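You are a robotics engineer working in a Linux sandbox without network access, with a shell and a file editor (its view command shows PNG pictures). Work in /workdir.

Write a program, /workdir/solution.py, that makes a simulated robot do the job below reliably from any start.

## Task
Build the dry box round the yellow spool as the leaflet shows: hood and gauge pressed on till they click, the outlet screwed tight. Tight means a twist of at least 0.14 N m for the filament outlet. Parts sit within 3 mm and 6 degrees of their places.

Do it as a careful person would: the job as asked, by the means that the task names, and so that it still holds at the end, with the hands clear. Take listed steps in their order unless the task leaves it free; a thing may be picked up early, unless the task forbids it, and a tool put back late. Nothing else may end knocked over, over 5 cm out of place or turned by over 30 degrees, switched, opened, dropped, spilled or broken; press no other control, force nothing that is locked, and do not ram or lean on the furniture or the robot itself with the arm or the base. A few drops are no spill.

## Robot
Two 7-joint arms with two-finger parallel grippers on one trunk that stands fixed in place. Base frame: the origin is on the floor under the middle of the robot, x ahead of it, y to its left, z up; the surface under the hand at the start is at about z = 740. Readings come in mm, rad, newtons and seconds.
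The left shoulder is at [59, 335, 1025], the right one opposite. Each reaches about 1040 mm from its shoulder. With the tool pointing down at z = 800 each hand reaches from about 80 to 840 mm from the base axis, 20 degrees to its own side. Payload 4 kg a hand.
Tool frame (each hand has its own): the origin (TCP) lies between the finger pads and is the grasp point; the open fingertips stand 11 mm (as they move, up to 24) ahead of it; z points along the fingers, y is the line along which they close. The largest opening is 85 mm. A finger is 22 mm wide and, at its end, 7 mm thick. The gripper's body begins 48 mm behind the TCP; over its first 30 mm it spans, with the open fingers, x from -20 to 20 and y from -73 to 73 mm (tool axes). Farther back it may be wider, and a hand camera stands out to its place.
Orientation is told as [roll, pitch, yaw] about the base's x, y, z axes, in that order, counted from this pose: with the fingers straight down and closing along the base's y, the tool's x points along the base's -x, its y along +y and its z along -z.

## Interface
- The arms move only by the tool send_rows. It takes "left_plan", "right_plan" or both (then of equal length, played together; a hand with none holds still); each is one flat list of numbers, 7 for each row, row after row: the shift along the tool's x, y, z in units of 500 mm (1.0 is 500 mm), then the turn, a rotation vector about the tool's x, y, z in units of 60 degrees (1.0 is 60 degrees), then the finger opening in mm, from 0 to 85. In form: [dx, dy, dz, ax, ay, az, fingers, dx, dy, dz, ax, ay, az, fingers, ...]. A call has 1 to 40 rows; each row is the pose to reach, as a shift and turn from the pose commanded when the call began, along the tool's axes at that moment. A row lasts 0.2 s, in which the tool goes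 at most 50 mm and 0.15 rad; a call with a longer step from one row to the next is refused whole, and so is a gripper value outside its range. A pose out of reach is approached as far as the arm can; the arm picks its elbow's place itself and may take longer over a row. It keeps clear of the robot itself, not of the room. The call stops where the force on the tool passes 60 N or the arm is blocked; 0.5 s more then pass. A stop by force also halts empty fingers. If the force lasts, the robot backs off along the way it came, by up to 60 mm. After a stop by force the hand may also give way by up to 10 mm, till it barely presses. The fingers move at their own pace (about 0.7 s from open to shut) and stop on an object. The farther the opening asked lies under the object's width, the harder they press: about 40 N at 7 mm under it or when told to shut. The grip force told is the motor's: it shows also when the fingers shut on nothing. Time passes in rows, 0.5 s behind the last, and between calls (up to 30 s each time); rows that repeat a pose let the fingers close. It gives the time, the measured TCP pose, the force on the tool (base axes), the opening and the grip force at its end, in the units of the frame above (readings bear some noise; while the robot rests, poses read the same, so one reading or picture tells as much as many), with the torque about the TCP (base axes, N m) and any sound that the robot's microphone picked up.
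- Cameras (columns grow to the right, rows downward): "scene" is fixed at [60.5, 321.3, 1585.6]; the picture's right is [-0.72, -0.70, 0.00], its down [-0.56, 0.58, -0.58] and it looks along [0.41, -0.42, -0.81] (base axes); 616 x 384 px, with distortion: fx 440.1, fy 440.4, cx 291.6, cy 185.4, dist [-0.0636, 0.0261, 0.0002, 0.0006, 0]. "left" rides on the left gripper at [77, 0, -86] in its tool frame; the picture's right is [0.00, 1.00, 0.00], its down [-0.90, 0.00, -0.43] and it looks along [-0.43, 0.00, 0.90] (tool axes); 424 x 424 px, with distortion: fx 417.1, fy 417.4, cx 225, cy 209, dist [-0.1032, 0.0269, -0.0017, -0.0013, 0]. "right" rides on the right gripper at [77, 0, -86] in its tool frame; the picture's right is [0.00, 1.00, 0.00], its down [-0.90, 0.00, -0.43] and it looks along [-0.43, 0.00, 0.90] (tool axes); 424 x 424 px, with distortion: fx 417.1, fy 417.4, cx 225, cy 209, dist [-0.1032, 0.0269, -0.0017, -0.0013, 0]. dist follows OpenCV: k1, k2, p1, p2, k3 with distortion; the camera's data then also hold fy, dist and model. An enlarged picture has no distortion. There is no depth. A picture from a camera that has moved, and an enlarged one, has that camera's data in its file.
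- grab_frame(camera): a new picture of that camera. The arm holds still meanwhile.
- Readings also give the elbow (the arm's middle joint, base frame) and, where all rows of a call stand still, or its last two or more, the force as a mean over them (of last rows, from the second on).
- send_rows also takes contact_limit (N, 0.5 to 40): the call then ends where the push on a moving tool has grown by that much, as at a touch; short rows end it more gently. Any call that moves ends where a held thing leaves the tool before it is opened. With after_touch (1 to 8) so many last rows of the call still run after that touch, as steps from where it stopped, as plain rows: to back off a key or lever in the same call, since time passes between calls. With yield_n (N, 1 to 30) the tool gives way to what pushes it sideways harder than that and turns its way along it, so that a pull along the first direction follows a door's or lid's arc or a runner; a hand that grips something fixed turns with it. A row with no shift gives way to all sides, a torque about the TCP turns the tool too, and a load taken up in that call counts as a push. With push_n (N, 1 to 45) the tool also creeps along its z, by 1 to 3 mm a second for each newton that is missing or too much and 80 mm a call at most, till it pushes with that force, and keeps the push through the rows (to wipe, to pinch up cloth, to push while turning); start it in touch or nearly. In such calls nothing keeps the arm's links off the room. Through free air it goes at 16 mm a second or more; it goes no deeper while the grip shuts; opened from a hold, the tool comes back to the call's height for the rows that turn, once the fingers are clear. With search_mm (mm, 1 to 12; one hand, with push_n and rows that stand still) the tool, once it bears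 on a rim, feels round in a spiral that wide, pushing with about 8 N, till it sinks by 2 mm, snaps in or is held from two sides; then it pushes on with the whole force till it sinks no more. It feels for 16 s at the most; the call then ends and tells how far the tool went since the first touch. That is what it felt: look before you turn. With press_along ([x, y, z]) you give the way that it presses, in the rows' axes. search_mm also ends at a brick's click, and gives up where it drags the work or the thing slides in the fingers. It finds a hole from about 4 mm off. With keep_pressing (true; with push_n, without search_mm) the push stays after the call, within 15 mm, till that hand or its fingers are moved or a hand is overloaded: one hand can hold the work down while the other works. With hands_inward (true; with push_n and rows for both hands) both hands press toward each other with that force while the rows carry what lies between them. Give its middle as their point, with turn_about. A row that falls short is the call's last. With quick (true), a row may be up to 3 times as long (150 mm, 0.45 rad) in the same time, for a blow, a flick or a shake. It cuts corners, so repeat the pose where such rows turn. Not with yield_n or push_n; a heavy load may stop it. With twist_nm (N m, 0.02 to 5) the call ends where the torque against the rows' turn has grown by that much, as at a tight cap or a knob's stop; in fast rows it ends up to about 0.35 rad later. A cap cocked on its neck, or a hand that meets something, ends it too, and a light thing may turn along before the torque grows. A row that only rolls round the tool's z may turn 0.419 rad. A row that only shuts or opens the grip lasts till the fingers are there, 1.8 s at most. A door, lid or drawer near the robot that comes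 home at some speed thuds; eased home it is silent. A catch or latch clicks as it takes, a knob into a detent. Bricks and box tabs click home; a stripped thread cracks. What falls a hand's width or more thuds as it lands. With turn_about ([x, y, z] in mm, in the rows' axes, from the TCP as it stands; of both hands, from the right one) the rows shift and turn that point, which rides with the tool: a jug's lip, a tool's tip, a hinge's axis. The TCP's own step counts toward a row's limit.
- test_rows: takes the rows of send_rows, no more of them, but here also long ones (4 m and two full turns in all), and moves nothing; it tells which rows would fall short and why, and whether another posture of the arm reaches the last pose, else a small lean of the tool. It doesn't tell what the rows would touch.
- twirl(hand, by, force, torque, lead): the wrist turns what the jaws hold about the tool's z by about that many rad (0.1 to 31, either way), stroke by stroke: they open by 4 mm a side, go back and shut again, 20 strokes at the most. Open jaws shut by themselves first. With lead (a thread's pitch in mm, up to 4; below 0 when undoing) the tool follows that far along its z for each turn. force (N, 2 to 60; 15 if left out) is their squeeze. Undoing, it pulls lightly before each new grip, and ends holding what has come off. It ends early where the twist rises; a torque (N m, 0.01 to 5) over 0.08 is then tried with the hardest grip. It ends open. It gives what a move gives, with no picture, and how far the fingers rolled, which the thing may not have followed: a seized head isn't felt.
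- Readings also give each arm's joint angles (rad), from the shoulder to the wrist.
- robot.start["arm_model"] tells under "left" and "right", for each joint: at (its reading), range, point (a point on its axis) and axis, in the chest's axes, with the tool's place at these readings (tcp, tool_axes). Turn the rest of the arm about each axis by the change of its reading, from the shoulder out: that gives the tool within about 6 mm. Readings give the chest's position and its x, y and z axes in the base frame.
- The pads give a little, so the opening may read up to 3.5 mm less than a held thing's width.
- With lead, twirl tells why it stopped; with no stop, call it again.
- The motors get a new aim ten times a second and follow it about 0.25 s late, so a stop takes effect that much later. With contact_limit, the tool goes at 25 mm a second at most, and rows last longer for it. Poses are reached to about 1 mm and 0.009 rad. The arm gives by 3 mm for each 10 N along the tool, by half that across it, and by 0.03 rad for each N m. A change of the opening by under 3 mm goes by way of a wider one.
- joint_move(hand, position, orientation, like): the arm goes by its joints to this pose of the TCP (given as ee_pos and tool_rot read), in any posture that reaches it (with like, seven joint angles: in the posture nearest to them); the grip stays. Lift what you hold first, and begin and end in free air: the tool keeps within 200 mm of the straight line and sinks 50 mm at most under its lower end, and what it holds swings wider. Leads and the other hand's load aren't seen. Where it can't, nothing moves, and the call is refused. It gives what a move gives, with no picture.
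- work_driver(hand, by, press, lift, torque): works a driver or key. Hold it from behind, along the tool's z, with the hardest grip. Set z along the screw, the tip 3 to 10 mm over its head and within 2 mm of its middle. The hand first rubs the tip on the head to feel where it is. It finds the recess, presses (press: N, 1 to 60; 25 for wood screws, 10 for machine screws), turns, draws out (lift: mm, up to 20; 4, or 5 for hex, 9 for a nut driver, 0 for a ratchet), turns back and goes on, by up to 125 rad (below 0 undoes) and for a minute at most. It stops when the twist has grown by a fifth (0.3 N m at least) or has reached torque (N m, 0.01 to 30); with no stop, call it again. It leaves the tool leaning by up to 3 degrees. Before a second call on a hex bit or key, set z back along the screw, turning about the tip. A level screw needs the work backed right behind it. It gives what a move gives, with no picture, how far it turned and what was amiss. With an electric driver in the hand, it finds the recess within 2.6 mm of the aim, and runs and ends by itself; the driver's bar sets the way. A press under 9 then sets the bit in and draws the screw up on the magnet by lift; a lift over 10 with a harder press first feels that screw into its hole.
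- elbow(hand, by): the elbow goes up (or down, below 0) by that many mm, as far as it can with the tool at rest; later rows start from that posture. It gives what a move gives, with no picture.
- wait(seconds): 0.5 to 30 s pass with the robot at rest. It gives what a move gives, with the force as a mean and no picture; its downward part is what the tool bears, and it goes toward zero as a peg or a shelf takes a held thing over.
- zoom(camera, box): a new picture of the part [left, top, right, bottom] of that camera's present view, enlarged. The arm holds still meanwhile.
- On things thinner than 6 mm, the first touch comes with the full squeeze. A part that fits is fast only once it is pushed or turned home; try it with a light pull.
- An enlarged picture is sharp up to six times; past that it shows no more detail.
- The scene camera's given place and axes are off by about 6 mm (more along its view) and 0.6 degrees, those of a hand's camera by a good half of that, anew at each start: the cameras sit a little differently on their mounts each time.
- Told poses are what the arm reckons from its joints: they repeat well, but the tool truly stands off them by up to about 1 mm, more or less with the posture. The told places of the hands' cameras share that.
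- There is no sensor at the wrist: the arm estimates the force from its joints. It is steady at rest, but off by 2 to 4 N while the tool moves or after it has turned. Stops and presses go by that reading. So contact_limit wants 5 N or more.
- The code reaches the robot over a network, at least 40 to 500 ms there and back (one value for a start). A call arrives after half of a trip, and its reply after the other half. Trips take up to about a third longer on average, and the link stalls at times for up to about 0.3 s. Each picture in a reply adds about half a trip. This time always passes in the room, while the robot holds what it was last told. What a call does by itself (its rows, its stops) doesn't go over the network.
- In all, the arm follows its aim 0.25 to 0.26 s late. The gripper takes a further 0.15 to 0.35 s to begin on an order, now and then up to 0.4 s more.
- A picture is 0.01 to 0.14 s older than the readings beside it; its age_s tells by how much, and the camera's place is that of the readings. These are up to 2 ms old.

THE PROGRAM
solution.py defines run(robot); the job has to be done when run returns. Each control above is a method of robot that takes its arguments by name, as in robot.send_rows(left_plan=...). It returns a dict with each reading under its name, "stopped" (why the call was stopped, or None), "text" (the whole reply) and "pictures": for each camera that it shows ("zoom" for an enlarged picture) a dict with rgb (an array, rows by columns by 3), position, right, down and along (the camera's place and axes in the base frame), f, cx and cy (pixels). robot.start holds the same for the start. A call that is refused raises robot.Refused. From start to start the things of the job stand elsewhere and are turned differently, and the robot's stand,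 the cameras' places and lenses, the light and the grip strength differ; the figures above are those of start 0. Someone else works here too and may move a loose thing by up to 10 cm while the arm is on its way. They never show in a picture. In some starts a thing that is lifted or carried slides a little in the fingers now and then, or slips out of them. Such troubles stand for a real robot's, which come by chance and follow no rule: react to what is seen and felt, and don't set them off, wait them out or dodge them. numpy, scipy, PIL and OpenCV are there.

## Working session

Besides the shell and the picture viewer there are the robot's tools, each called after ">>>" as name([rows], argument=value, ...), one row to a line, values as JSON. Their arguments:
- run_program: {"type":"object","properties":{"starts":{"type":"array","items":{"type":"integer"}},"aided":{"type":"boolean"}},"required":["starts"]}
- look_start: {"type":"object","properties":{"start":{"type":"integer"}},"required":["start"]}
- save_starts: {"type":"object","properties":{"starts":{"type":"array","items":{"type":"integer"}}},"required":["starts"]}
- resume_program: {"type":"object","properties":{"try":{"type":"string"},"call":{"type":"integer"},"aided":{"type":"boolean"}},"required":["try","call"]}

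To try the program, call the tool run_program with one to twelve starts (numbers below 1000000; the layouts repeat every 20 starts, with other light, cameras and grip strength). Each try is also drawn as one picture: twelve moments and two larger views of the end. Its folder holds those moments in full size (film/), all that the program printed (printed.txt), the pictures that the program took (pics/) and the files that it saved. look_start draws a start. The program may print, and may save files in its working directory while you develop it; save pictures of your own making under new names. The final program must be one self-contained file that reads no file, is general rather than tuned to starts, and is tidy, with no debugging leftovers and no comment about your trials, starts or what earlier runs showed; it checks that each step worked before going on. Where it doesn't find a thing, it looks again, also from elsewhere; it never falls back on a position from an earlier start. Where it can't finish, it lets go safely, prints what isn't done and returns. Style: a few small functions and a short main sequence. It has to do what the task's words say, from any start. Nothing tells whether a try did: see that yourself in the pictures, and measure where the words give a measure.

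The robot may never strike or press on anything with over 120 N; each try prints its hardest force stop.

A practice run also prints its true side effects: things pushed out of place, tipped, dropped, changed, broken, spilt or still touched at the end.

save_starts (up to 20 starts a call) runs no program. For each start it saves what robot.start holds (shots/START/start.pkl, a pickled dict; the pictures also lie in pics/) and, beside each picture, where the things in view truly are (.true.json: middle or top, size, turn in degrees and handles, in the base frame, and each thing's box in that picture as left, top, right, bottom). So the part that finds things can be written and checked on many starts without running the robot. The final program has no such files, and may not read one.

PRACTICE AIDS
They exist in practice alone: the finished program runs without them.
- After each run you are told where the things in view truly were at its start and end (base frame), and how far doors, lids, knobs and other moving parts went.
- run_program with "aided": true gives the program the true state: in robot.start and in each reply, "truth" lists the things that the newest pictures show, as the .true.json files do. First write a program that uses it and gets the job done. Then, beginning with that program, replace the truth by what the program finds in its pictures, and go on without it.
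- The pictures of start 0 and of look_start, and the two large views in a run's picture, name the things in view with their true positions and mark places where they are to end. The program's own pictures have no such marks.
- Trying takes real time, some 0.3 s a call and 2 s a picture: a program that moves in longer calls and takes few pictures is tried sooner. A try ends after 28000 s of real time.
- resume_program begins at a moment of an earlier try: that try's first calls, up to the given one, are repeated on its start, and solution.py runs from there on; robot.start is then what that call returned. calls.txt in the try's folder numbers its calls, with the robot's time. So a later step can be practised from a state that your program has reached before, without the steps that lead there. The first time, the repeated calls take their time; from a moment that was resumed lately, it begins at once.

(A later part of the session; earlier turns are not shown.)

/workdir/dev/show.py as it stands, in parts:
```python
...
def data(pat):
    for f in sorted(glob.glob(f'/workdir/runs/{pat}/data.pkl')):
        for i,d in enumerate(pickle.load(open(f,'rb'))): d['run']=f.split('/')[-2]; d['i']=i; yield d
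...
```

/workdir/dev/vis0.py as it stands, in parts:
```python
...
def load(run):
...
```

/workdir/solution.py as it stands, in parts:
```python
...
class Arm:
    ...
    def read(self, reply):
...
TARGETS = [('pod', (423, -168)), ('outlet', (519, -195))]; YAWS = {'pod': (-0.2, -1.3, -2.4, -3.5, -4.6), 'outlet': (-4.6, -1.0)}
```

```bash
cd /workdir/dev; cat show.py x_head.py x4.py v4.py v6.py fake.py; sed -n 1,30p vis0.py; ls ../runs | tail -30; python show.py '031*' "d['tag']=='fallen'" 12 1
```

```text
import sys,pickle,glob,numpy as np,cv2
sys.path.insert(0,'/workdir/dev')
from vis0 import save
def data(pat):
    for f in sorted(glob.glob(f'/workdir/runs/{pat}/data.pkl')):
        for i,d in enumerate(pickle.load(open(f,'rb'))): d['run']=f.split('/')[-2]; d['i']=i; yield d
if __name__=='__main__':
    pat,cond,n,step=sys.argv[1],sys.argv[2],int(sys.argv[3]),int(sys.argv[4]); size=int(sys.argv[5]) if len(sys.argv)>5 else 320
    D=[d for d in data(pat) if eval(cond,d)][::step][:n]; ims=[]
    for d in D:
        im=cv2.resize(d['pic']['rgb'],(size,size),interpolation=cv2.INTER_AREA).copy(); cv2.putText(im,f"{d['run'][9:]}:{d['i']} {d['tag']} {d['name']}",(2,12),0,.4,(0,255,0)); ims.append(im)
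    save('/tmp/m.png',ims,1280//size)

np.set_printoptions(precision=2, suppress=True, linewidth=200)
def show(arm, tag, ref=None):
    o = arm.last; d = (inv(ref if ref is not None else arm.aim) @ arm.T)
    print(tag, 'dev', d[:3, 3], 'rot', Rotation.from_matrix(d[:3, :3]).as_rotvec() * 100, 'F', arm.T[:3, :3].T @ o[arm.name + '_contact_force'], 'M', arm.T[:3, :3].T @ o[arm.name + '_wrist_torque'], 'w', arm.width, o[arm.name + '_gripper_force'],
          [l[:70] for l in o['text'].split('\n') if not l.startswith(('time', 'left_', 'right_', 'chest', 'stops so', 'strokes')) and 'joints allow' not in l])
_read = Arm.read
def read(self, r): self.last = r; return _read(self, r)
Arm.read = read
def truth(robot, hand, *names):
    o = robot.zoom(camera=hand, box=[0, 0, 424, 424]); print('   ', [(t['name'][-6:], t['centre'], t['yaw'], t['tilt']) for t in o['truth'] if any(n in t['name'] for n in names)])
def run(robot):
    robot = Spy(robot); job = Job(robot); L, R = job.arms
    R.go(raised(R.aim, 40), opening=85) if 0 else None
    R.swing_to(pose(400, -260, 1120, -0.2)); R.fingers(85)
    for b in ((0, 264, 160, 424), (264, 264, 424, 424)): snap(job, R, 'fingers', None, b)
    truth = snap(job, R, 'survey')
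    job.things = []
    L.parking = L.T
    for name, (x, y) in TARGETS:
        th = Thing(name); th.T = pose(x, y, 740)
        for yaw in YAWS[name]:
            job.travel(R, pose(x, y, 1040, yaw) @ pose(x=-30)); snap(job, R, 'fallen', th)
            snap(job, R, 'fallen', th, window(R, apply(th.T, block(45, 45, 0, 45)), 10))
    pickle.dump(DATA, open('data.pkl', 'wb')); print([(t['name'], t['centre'], t['yaw'], t['tilt']) for t in DATA[-1]['truth'] if 'tilt' in t])
exec(open('/workdir/dev/v2.py').read().split("\nif __name__")[0])
FING={k:[view(d) for d in D if (d['run'],d['hand'])==k and d['tag']=='fingers'] for k in CAL if k[0]!='024_start0'}
OBS=[]
for d in D:
    if d['tag'] in('survey','far','near') and not d['load'] and d['run']!='024_start0':
        for t in d['truth']:
            for name in ('gauge','pod','roller'):
                if t['name']==NAMES[name] and t['centre'][2]<755:
                    v=view(d); T=true_pose(name,t); u=v.project(T[:3,3])
                    if (u<30).any() or (u>394).any(): continue
                    m,share,_=refine([(v,T)],MARKS[name],[5,5,.01,1e-4,1e-4,.1 if name=='roller' else 1e-4],(4,2,1,.5))
                    if share>.45: c=apply(T@m,np.array([0,0,15.])); OBS.append((d['tag'],(d['run'],d['hand']),v.hand,apply(inv(v.camera),c),apply(T,np.array([0,0,15.]))))
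def score(C):
    E={}
    for tag,k,H,q,c in OBS:
        cam=H@C[k]; r=cam[:3,:3]@q; p=cam[:3,3]+r*(c[2]-cam[2,3])/r[2]; E.setdefault(tag,[]).append(((p-c)@H[:3,:3])[:2])
    return ' '.join(f'{t} {np.mean(e,0)} {np.std(e,0)}' for t,e in E.items())
def pads(hw=10.948,hw2=10.948,r=4.82,th=6.6,yin=42.6,edge=(-1,0,.3)):
    a=np.linspace(0,PI/2,7); prof=[(s*(hw-r+r*np.cos(t)),-11+r-r*np.sin(t)) for s in(-1,1) for t in a]+[(-hw2,22),(hw2,22)]
    kn=[block(24,12,1,34,0,s*54.5) for s in(-1,1)]+[block(40,32,22,50,0,s*57) for s in(-1,1)]
    return [Mark(apply(inv(CAMERA),np.array([[x,s*y,z] for x,z in prof for y in (yin,yin+th)])),edge,[apply(inv(CAMERA),k) for k in kn]) for s in(-1,1)]
C0=dict(CAL); INIT={}
for k,vs in FING.items():
    for v in vs: v.hidden[:]=0; v.camera=v.hand@CAMERA
    INIT[k]=calibrate(vs)[0]
for kw,rs in (({},.006),):
    C={}; R=[]
    for k,vs in FING.items():
        S=pose(*INIT[k][:3,3]); m=refine([(v,v.camera@S) for v in vs],pads(**kw),[4,4,4,rs,rs,rs],(2,1,.5,.4,.4))[0]; C[k]=CAMERA@inv(S@m); R.append(Rotation.from_matrix(m[:3,:3]).as_rotvec()*1e3)
    print(kw,rs,np.mean(R,0),np.std(R,0),score(C))
    if not kw and rs==.006: pickle.dump({**C,**{('024_start0',h):C['025_start0',h] for h in('left','right')}},open('/tmp/cal.pkl','wb'))
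exec(open('/workdir/dev/v2.py').read().split("\nif __name__")[0])
R={'pod':[('lid',disc(38,18),[]),('orange',disc(38,5,14),[disc(48,16,18)])],'gauge':[('face',disc(38,19),[]),('gside',disc(40,11,17),[disc(48,18,19)])],
'roller':[('red',wheel(15,13,-20,20),[])],'outlet':[('blue',disc(21,11,20),[disc(15,20,31)])],'base':[('base',block(155,72,5,8),[])],
'spool':[('yellow',across(wheel(115,70,-10,10)),[across(wheel(143,70,s*19,s*23)) for s in(-1,1)]),('flange',across(wheel(130,70,-22)),[wound])],
'hood':[('ring',disc(47,178,x=-50),[disc(42,178,x=-50)]),('brass',disc(19,179,x=54.5),[disc(13,179,x=54.5)]),('handle',block(28,10,182,197,4),[]),('wall',block(150,70,10,170),[handle,disc(52,176,x=-50),disc(26,176,x=54)])],
'stand':[('wood',block(90,90,0,0),[block(44,44,0,14)]),('stand',block(32,32,14,14),[disc(14,14)]),('hole',disc(5,14),[])]}
S={}
for d in D:
    if d['tag'] not in('survey','far','near') or d['load']: continue
    v=None
    for t in d['truth']:
        for name in R:
            if t['name']!=NAMES[name] or t['centre'][2]>742+KINDS[name].size[2]/2+KINDS[name].rest or name=='base' and d['i']>16: continue
            v=v or view(d); T=true_pose(name,t)
            for lab,P,ex in R[name]:
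                m=paint(np.zeros((424,424),np.float32),v.project(apply(T,P)))
                for e in ex: paint(m,v.project(apply(T,e)),0)
                m=(m>0)&(v.hidden==0)
                if m.sum()>(10 if lab=='hole' else 25):
                    c=np.log(v.rgb[m]+.03); S.setdefault(lab,[]).append(np.median(np.c_[c[:,2]-c[:,0],c[:,0]-c[:,1],c[:,1]],0))
for k,s in S.items():
    p=np.percentile(s,[2,10,50,90,98],axis=0); print(f'{k:7}',len(s),'blue',p[:,0],'red',p[:,1],'lum',p[:,2])
print(np.array(list(WOOD.values()))[::4])
"""kinematic stand-in for the robot, to catch coding errors before a try"""
import sys,pickle,runpy,time,numpy as np
from scipy.spatial.transform import Rotation as Rot
sys.path.insert(0,'/workdir/dev'); from lay import layout
G=runpy.run_path('/workdir/solution.py',run_name='x'); G=G['run'].__globals__
s=int(sys.argv[1]); st=pickle.load(open(f'/workdir/shots/{s}/start.pkl','rb')); TR=layout(s); st['truth']=TR
class Fake:
    class Refused(Exception): pass
    start=st
    def __init__(f): f.T={h:G['pose'](*st[h+'_ee_pos'],*st[h+'_tool_rot'][::-1]) for h in('left','right')}; f.w={'left':85,'right':85}; f.t=0; f.n=0
    def out(f,text=''):
        o={'stopped':None,'text':text,'time':round(f.t,1),'truth':TR,'pictures':{'zoom':None}}
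        for h,T in f.T.items():
            sd=1 if h=='left' else -1; psi=(G['yaw_of'](T)-np.arctan2(T[1,3]-330*sd,T[0,3]-60))%(2*np.pi)
            o.update({h+'_ee_pos':list(T[:3,3]),h+'_tool_rot':list(Rot.from_matrix(T[:3,:3]).as_euler('xyz')),h+'_contact_force':[0,0,0],h+'_gripper_width':f.w[h],h+'_joint angles':[0]*6+[sd*(np.pi-psi)]})
        return o
    def zoom(f,**k): return f.out()
    def joint_move(f,hand,position,orientation,like): f.T[hand]=G['pose'](*position,orientation[2]); return f.out()
    def twirl(f,**k): return {**f.out('twist'),'fingers rolled':0}
    def send_rows(f,**k):
        h=[x for x in k if 'plan' in x][0][:-5]; r=np.reshape(k[h+'_plan'],(-1,7)); assert len(r)<=40
        d=np.diff(np.r_[np.zeros((1,7)),r],axis=0); assert np.linalg.norm(d[:,:3],axis=1).max()*500<=50.01,d
        R=Rot.from_rotvec(np.r_[np.zeros((1,3)),r[:,3:6]*np.pi/3]); assert (R[:-1].inv()*R[1:]).magnitude().max()<=.15
        D=np.eye(4); D[:3,3]=r[-1,:3]*500*[-1,1,-1]; D[:3,:3]=Rot.from_rotvec(r[-1,3:6]*np.pi/3*[-1,1,-1]).as_matrix(); f.T[h]=f.T[h]@D; f.w[h]=r[-1,6] or f.w[h]-17; f.t+=len(r)*.2+.5
        return f.out()
J=G['Job']; RT=[]
def lower(j,arm,part,target,entry): arm.go(target@np.linalg.inv(arm.grip)); arm.heard=['snap']; return 0
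def seated(j,arm,part): part.T=part.host.T@part.seat@(np.eye(4)); TR[:]=[t for t in TR]; 
def spot(j,arm,t,near): return True
def route(j,arm,goal,f=J.route):
    w=f(j,arm,goal)
    if arm.load: RT.append(f'{arm.load.name[:3]} {int((w@arm.grip)[:,2,3].max()-740)}/{int(np.mean((w@arm.grip)[:,2,3])-740)}')
    return w
J.lower,J.check_seated,J.check_grip,J.spot,J.route=lower,seated,lambda j,a:None,spot,route
t=time.time(); f=Fake(); G['_run'](G['Spy'](f)); print(s,'sim',round(f.t),'cpu',round(time.time()-t),RT,[l[5:].split(' t ')[0] for l in G['LOG'] if l.startswith('PICK') and ('False' in l or int(l.split('cost ')[1].split()[0])>110)])
import numpy as np, cv2, pickle
from scipy.spatial.transform import Rotation as Rot
from scipy.optimize import least_squares
from scipy.ndimage import map_coordinates, gaussian_filter
ANOM=Rot.from_matrix([[0,1,0],[-.9026,0,-.4305],[-.4305,0,.9026]]).as_matrix()
class View:
    def __init__(s,pic,mount=np.zeros(6),hand=None,tool=None):
        s.rgb=pic['rgb'].astype(np.float32); s.pic=pic; s.hand=hand; s.tool=tool
        s.C0=np.array(pic['position'],float); s.A0=Rot.from_matrix(np.array([pic['right'],pic['down'],pic['along']])).as_matrix()
        if tool is not None:
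            s.R=s.A0.T@ANOM; s.p=tool[0]; s.Ctold=s.C0; s.C0=s.p+s.R@[77,0,-87]
        s.f=pic['f']; s.c=np.array([pic['cx'],pic['cy']]); s.set(mount)
    def set(s,m):
        s.C=s.C0+m[:3]@s.A0; s.A=Rot.from_rotvec(np.asarray(m[3:6])/100).as_matrix()@s.A0
        s.dc=m[6] if len(m)>6 else 0
    def project(s,P):
        q=(P-s.C)@s.A.T; return q[...,:2]/q[...,2:]*s.f+s.c+s.dc
    def ray(s,u):
        u=(np.asarray(u,float)-s.c-s.dc)/s.f; return np.concatenate([u,np.ones_like(u[...,:1])],-1)@s.A
    def onplane(s,u,z):
        d=s.ray(u); return s.C+d*((z-s.C[2])/d[...,2:])
def place(P,pose):
    return P@Rot.from_euler('z',pose[3]).as_matrix().T+pose[:3]
def box(l,w,z0,z1,x=0,y=0): return np.array([[x+a*l/2,y+b*w/2,z] for a in(-1,1) for b in(-1,1) for z in(z0,z1)])
def disc(d,*zs,x=0,y=0,n=48):
    a=np.arange(n)*2*np.pi/n
    return np.array([[x+d/2*np.cos(t),y+d/2*np.sin(t),z] for z in zs for t in a])
def outline(v,W,spacing=4):
    """indices i,j, fraction, outward normal"""
    u=v.project(W); h=cv2.convexHull(u.astype(np.float32),returnPoints=False)[:,0]; k=np.roll(h,-1)
017_start4
018_start4
019_start4
020_start4
021_start4
022_start4
023_start4
024_start0
024_start17
025_start0
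025_start13
025_start3
026_start1
026_start10
026_start11
026_start12
026_start14
026_start2
026_start4
026_start5
026_start6
026_start7
026_start8
026_start9
027_start12
027_start2
028_start5
029_start5
030_start5
031_start12Traceback (most recent call last):
  File "/workdir/dev/show.py", line 9, in <module>
    D=[d for d in data(pat) if eval(cond,d)][::step][:n]; ims=[]
                               ~~~~^^^^^^^^
  File "<string>", line 1, in <module>
NameError: name 'd' is not defined. Did you mean: 'id'?
```

```bash
cd /workdir/dev; python show.py '031*' "tag=='fallen'" 16 1; python - <<'E'
import pickle
D=pickle.load(open('/workdir/runs/031_start12/data.pkl','rb'))
for t in D[-1]['truth']: print(t)
E
```

```text
{'name': 'dry box base', 'centre': [571.0, -3.0, 760.0], 'size': [168.0, 84.0, 40.0], 'yaw': -6.0, 'tilt': 0, 'foot_top_z': [740.0, 780.0]}
{'name': 'spool roller', 'centre': [374.0, -5.0, 753.0], 'size': [26.0, 26.0, 64.0], 'yaw': -63.0, 'tilt': 90, 'foot_top_z': [737.0, 768.0]}
{'name': 'spool roller', 'centre': [385.0, 132.0, 753.0], 'size': [26.0, 26.0, 64.0], 'yaw': -63.0, 'tilt': 90, 'foot_top_z': [737.0, 768.0]}
{'name': 'desiccant pod', 'centre': [423.0, -168.0, 762.0], 'size': [44.0, 44.0, 18.0], 'yaw': -139.0, 'tilt': 90, 'foot_top_z': [732.0, 793.0]}
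{'name': 'small filament spool', 'centre': [596.0, 201.0, 817.0], 'size': [140.0, 140.0, 44.0], 'yaw': -20.0, 'tilt': 90, 'foot_top_z': [747.0, 887.0]}
{'name': 'dry box hood', 'centre': [585.0, -231.0, 840.0], 'size': [161.0, 77.0, 200.0], 'yaw': -156.0, 'tilt': 0, 'foot_top_z': [740.0, 940.0]}
{'name': 'humidity gauge', 'centre': [361.0, -299.0, 749.0], 'size': [45.0, 45.0, 19.0], 'yaw': -4.0, 'tilt': 0, 'foot_top_z': [740.0, 759.0]}
{'name': 'filament outlet', 'centre': [519.0, -195.0, 753.0], 'size': [26.0, 26.0, 28.0], 'yaw': 43.0, 'tilt': 90, 'foot_top_z': [736.0, 770.0]}
{'name': 'outlet stand', 'centre': [375.0, -80.0, 747.0], 'size': [36.0, 36.0, 14.0], 'yaw': -90.0, 'tilt': 0, 'foot_top_z': [740.0, 754.0]}
{'name': 'dry box leaflet', 'centre': [820.0, 5.0, 873.0], 'size': [420.0, 193.0, 265.0], 'yaw': -93.0, 'tilt': 0, 'foot_top_z': [740.0, 1005.0]}
{'name': 'red motor lead', 'centre': [499.0, -500.0, 743.0], 'corners': [[401.0, -474.0, 746.0], [401.0, -526.0, 746.0], [576.0, -525.0, 742.0], [576.0, -483.0, 742.0]], 'top_z': 747.0}
```

View /tmp/m.png

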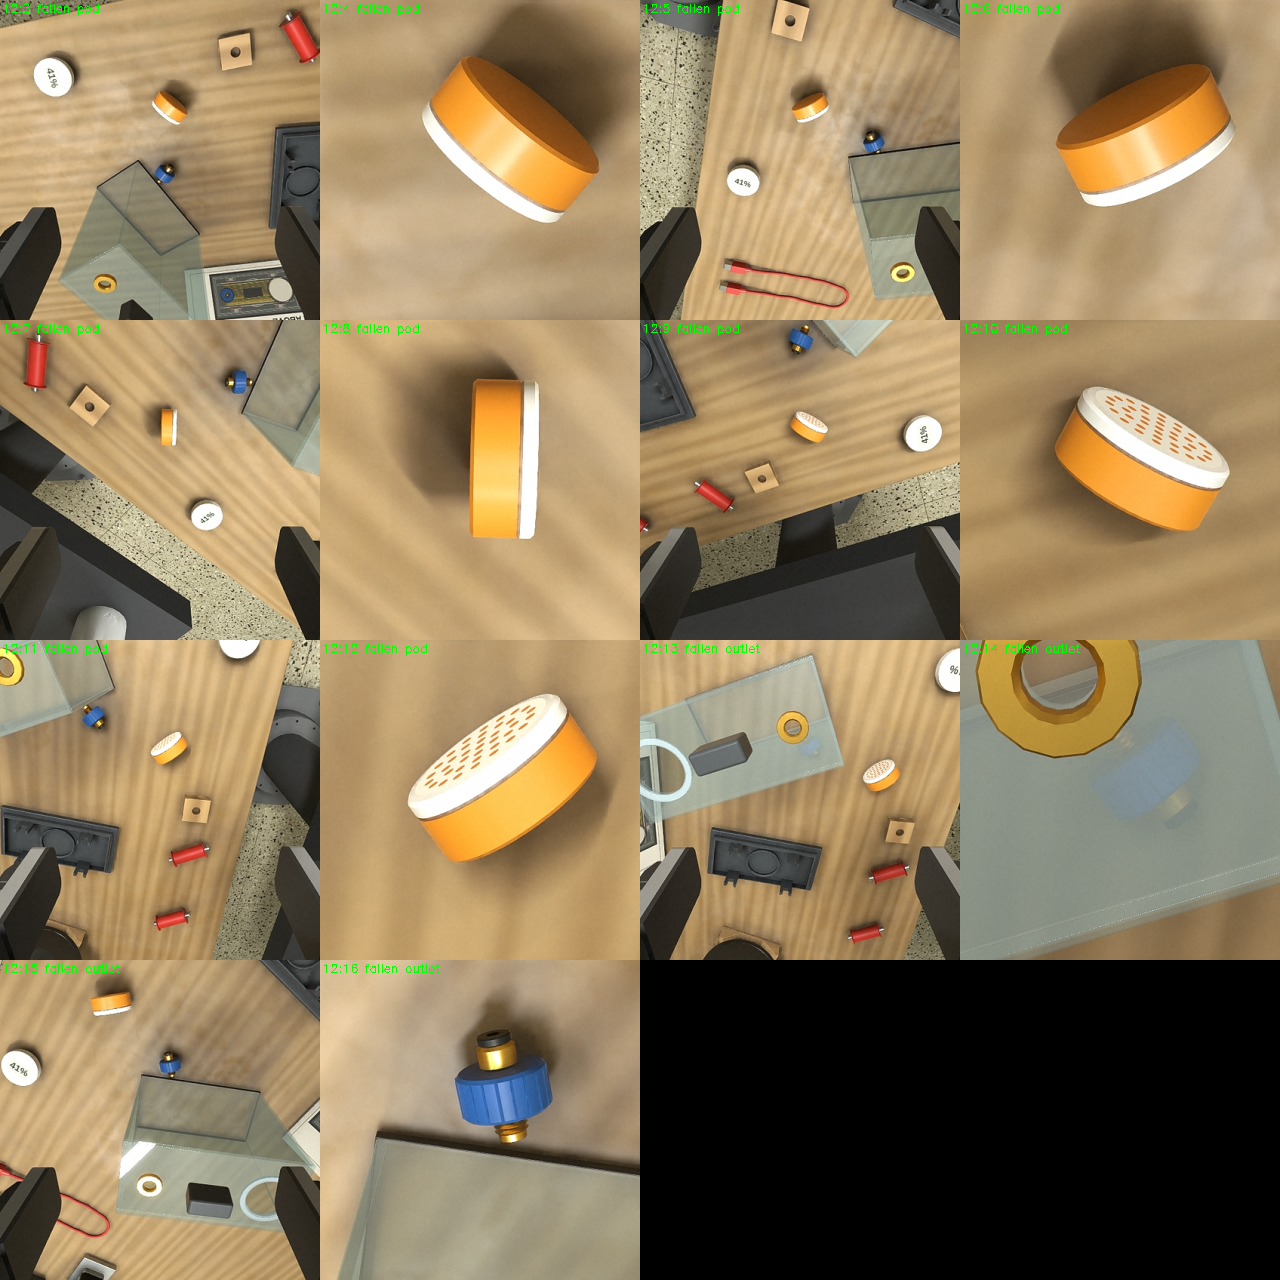

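```bash
cd /workdir; tail -22 solution.py | head -5; grep -n "TARGETS\|YAWS" solution.py; python - <<'E'
import re
s=open('/workdir/solution.py').read()
s=re.sub(r"^TARGETS ?=.*$","TARGETS=[('gauge',(541,-66))]; YAWS={'gauge':(0.0,-1.0,-2.0,-3.0,-4.0,-5.0)}",s,flags=re.M)
open('/workdir/solution.py','w').write(s)
E
grep -n "TARGETS\|YAWS" solution.py; tail -12 runs/026_start11/log.txt; python - <<'E'
import pickle
D=pickle.load(open('/workdir/runs/026_start11/data.pkl','rb'))
for t in D[9]['truth']+D[-1]['truth']: print(t)
E
```

```text
def run(robot):
    t0 = time.time()
    try: _run(Spy(robot))
    except SystemError: print('fallen')
    except Exception: traceback.print_exc()
728:    for name, (x, y) in TARGETS:
730:        for yaw in YAWS[name]:
734:TARGETS = [('pod', (423, -168)), ('outlet', (519, -195))]; YAWS = {'pod': (-0.2, -1.3, -2.4, -3.5, -4.6), 'outlet': (-4.6, -1.0)}
728:    for name, (x, y) in TARGETS:
730:        for yaw in YAWS[name]:
734:TARGETS=[('gauge',(541,-66))]; YAWS={'gauge':(0.0,-1.0,-2.0,-3.0,-4.0,-5.0)}
      180 send_rows ['heard: thud'] 330.1 [548.2, -56.0, 932.4]
      181 send_rows ['right hand out of reach, approached as far as the arm can: row 2 (row 2: joint 1 at its end (1 is at the shoul'] 331.5 [549.3, -57.2, 947.9]
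      182 send_rows ['right hand out of reach, approached as far as the arm can: row 1 (row 1: joint 1 at its end (1 is at the shoul'] 333.1 [549.2, -58.7, 970.2]
      183 send_rows ['right hand out of reach, approached as far as the arm can: row 1 (row 1: joint 1 at its end (1 is at the shoul'] 334.6 [549.9, -59.6, 980.3]
      185 send_rows ['right hand out of reach, approached as far as the arm can: row 2 (row 2: joint 1 at its end (1 is at the shoul'] 337.2 [549.3, -60.9, 995.6]
      186 send_rows ['right hand out of reach, approached as far as the arm can: row 1 (row 1: joint 1 at its end (1 is at the shoul'] 338.4 [550.2, -61.8, 1001.4]
      187 send_rows ['right hand out of reach, approached as far as the arm can: row 1 (row 1: joint 1 at its end (1 is at the shoul'] 340.0 [551.7, -63.5, 1011.6]
      189 send_rows ['right hand out of reach, approached as far as the arm can: row 2 (row 2: joint 1 at its end (1 is at the shoul'] 342.6 [553.5, -64.9, 1023.9]
      190 send_rows ['right hand out of reach, approached as far as the arm can: row 1 (row 1: joint 1 at its end (1 is at the shoul'] 343.8 [554.5, -67.5, 1036.0]
      191 send_rows ['right hand out of reach, approached as far as the arm can: row 1 (row 1: joint 1 at its end (1 is at the shoul'] 345.3 [555.5, -68.7, 1046.5]
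      193 send_rows ['right hand out of reach, approached as far as the arm can: row 2 (row 2: joint 1 at its end (1 is at the shoul'] 347.9 [554.2, -70.9, 1061.9]
      194 send_rows ['right hand out of reach, approached as far as the arm can: row 1 (row 1: joint 1 at its end (1 is at the shoul'] 349.0 [553.5, -72.2, 1073.0]
{'name': 'dry box base', 'centre': [542.0, 90.0, 760.0], 'size': [168.0, 84.0, 40.0], 'yaw': 140.0, 'tilt': 0, 'foot_top_z': [740.0, 780.0]}
{'name': 'spool roller', 'centre': [312.0, 90.0, 753.0], 'size': [26.0, 26.0, 64.0], 'yaw': -106.0, 'tilt': 90, 'foot_top_z': [737.0, 768.0]}
{'name': 'spool roller', 'centre': [318.0, 288.0, 753.0], 'size': [26.0, 26.0, 64.0], 'yaw': -122.0, 'tilt': 90, 'foot_top_z': [737.0, 768.0]}
{'name': 'desiccant pod', 'centre': [361.0, -93.0, 749.0], 'size': [44.0, 44.0, 18.0], 'yaw': 147.0, 'tilt': 0, 'foot_top_z': [740.0, 758.0]}
{'name': 'small filament spool', 'centre': [483.0, 300.0, 817.0], 'size': [140.0, 140.0, 44.0], 'yaw': -34.0, 'tilt': 90, 'foot_top_z': [747.0, 887.0]}
{'name': 'dry box hood', 'centre': [328.0, -242.0, 840.0], 'size': [161.0, 77.0, 200.0], 'yaw': 88.0, 'tilt': 0, 'foot_top_z': [740.0, 940.0]}
{'name': 'humidity gauge', 'centre': [557.0, -144.0, 749.0], 'size': [45.0, 45.0, 19.0], 'yaw': -168.0, 'tilt': 0, 'foot_top_z': [740.0, 759.0]}
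{'name': 'filament outlet', 'centre': [296.0, -55.0, 754.0], 'size': [26.0, 26.0, 28.0], 'yaw': -139.0, 'tilt': 0, 'foot_top_z': [740.0, 768.0]}
{'name': 'dry box base', 'centre': [542.0, 89.0, 760.0], 'size': [168.0, 84.0, 40.0], 'yaw': 140.0, 'tilt': 0, 'foot_top_z': [740.0, 780.0]}
{'name': 'spool roller', 'centre': [510.0, 117.0, 774.0], 'size': [26.0, 26.0, 64.0], 'yaw': -40.0, 'tilt': 90, 'foot_top_z': [759.0, 789.0]}
{'name': 'spool roller', 'centre': [575.0, 62.0, 774.0], 'size': [26.0, 26.0, 64.0], 'yaw': 140.0, 'tilt': 90, 'foot_top_z': [759.0, 789.0]}
{'name': 'desiccant pod', 'centre': [543.0, 90.0, 759.0], 'size': [44.0, 44.0, 18.0], 'yaw': 107.0, 'tilt': 0, 'foot_top_z': [750.0, 768.0]}
{'name': 'small filament spool', 'centre': [542.0, 89.0, 842.0], 'size': [140.0, 140.0, 44.0], 'yaw': -40.0, 'tilt': 90, 'foot_top_z': [772.0, 912.0]}
{'name': 'dry box hood', 'centre': [542.0, 89.0, 850.0], 'size': [161.0, 77.0, 200.0], 'yaw': 140.0, 'tilt': 0, 'foot_top_z': [750.0, 950.0]}
{'name': 'humidity gauge', 'centre': [556.0, -144.0, 766.0], 'size': [45.0, 45.0, 19.0], 'yaw': -168.0, 'tilt': 1, 'foot_top_z': [756.0, 775.0]}
{'name': 'filament outlet', 'centre': [296.0, -55.0, 754.0], 'size': [26.0, 26.0, 28.0], 'yaw': -139.0, 'tilt': 0, 'foot_top_z': [740.0, 768.0]}
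{'name': 'red motor lead', 'centre': [449.0, -400.0, 743.0], 'corners': [[351.0, -374.0, 746.0], [351.0, -426.0, 746.0], [526.0, -425.0, 742.0], [526.0, -383.0, 742.0]], 'top_z': 747.0}
{'name': 'outlet stand', 'centre': [325.0, 20.0, 747.0], 'size': [36.0, 36.0, 14.0], 'yaw': -90.0, 'tilt': 0, 'foot_top_z': [740.0, 754.0]}
{'name': 'dry box leaflet', 'centre': [775.0, 97.0, 873.0], 'size': [420.0, 193.0, 265.0], 'yaw': -93.0, 'tilt': 0, 'foot_top_z': [740.0, 1005.0]}
{'name': 'red plug', 'centre': [325.0, -374.0, 746.0], 'size': [15.0, 13.0, 37.0], 'yaw': 90.0, 'tilt': 90, 'foot_top_z': [740.0, 753.0]}
{'name': 'red plug', 'centre': [325.0, -426.0, 746.0], 'size': [15.0, 13.0, 37.0], 'yaw': 90.0, 'tilt': 90, 'foot_top_z': [740.0, 753.0]}
{'name': 'spool chock', 'centre': [484.0, 300.0, 753.0], 'size': [112.0, 64.0, 26.0], 'yaw': -34.0, 'tilt': 0, 'foot_top_z': [740.0, 766.0]}
```

>>> resume_program(try="026_start11", call=194, aided=true)

```text
start 11: the program ran to its end; ended at 389 s after 23 calls; force stops 0; side effects: none; picture: runs/032_start11/film.png
truly, at the start (base frame, mm): dry box base middle [542.0, 90.0, 760.0], turned 140.0 degrees; spool roller middle [312.0, 90.0, 753.0], turned -106.0 degrees; spool roller middle [318.0, 288.0, 753.0], turned -122.0 degrees; desiccant pod middle [361.0, -93.0, 749.0], turned 147.0 degrees; small filament spool middle [483.0, 300.0, 817.0], turned -34.0 degrees; dry box hood middle [328.0, -242.0, 840.0], turned 88.0 degrees; humidity gauge middle [557.0, -144.0, 749.0], turned -168.0 degrees; filament outlet middle [296.0, -55.0, 754.0], turned -139.0 degrees; outlet stand middle [325.0, 20.0, 747.0], turned -90.0 degrees; spool chock middle [483.0, 300.0, 753.0], turned -34.0 degrees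; red plug middle [325.0, -374.0, 746.0], turned 90.0 degrees
truly, at the end (base frame, mm): dry box base middle [542.0, 89.0, 760.0], turned 140.0 degrees; spool roller middle [510.0, 117.0, 774.0], turned -40.0 degrees; spool roller middle [575.0, 62.0, 774.0], turned 140.0 degrees; desiccant pod middle [543.0, 90.0, 759.0], turned 107.0 degrees; small filament spool middle [542.0, 89.0, 842.0], turned -40.0 degrees; dry box hood middle [542.0, 89.0, 850.0], turned 140.0 degrees; humidity gauge middle [541.0, -66.0, 763.0], turned 148.0 degrees; filament outlet middle [296.0, -55.0, 754.0], turned -139.0 degrees; dry box leaflet middle [775.0, 97.0, 873.0], turned -93.0 degrees; outlet stand middle [325.0, 20.0, 747.0], turned -90.0 degrees; red motor lead middle [449.0, -400.0, 743.0]; spool chock middle [484.0, 300.0, 753.0], turned -34.0 degrees
[('dry box base', [542.0, 89.0, 760.0], 140.0, 0), ('spool roller', [510.0, 117.0, 774.0], -40.0, 90), ('spool roller', [575.0, 62.0, 774.0], 140.0, 90), ('desiccant pod', [543.0, 90.0, 759.0], 107.0, 0), ('small filament spool', [542.0, 89.0, 842.0], -40.0, 90), ('dry box hood', [542.0, 89.0, 850.0], 140.0, 0), ('humidity gauge', [541.0, -66.0, 763.0], 148.0, 90), ('filament outlet', [296.0, -55.0, 754.0], -139.0, 0), ('dry box leaflet', [775.0, 97.0, 873.0], -93.0, 0), ('outlet stand', [325.0, 20.0, 747.0], -90.0, 0), ('spool chock', [484.0, 300.0, 753.0], -34.0, 0)]
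```

```bash
cd /workdir/dev; python show.py '032*' "tag=='fallen'" 12 1
```

```text
(no output)
```

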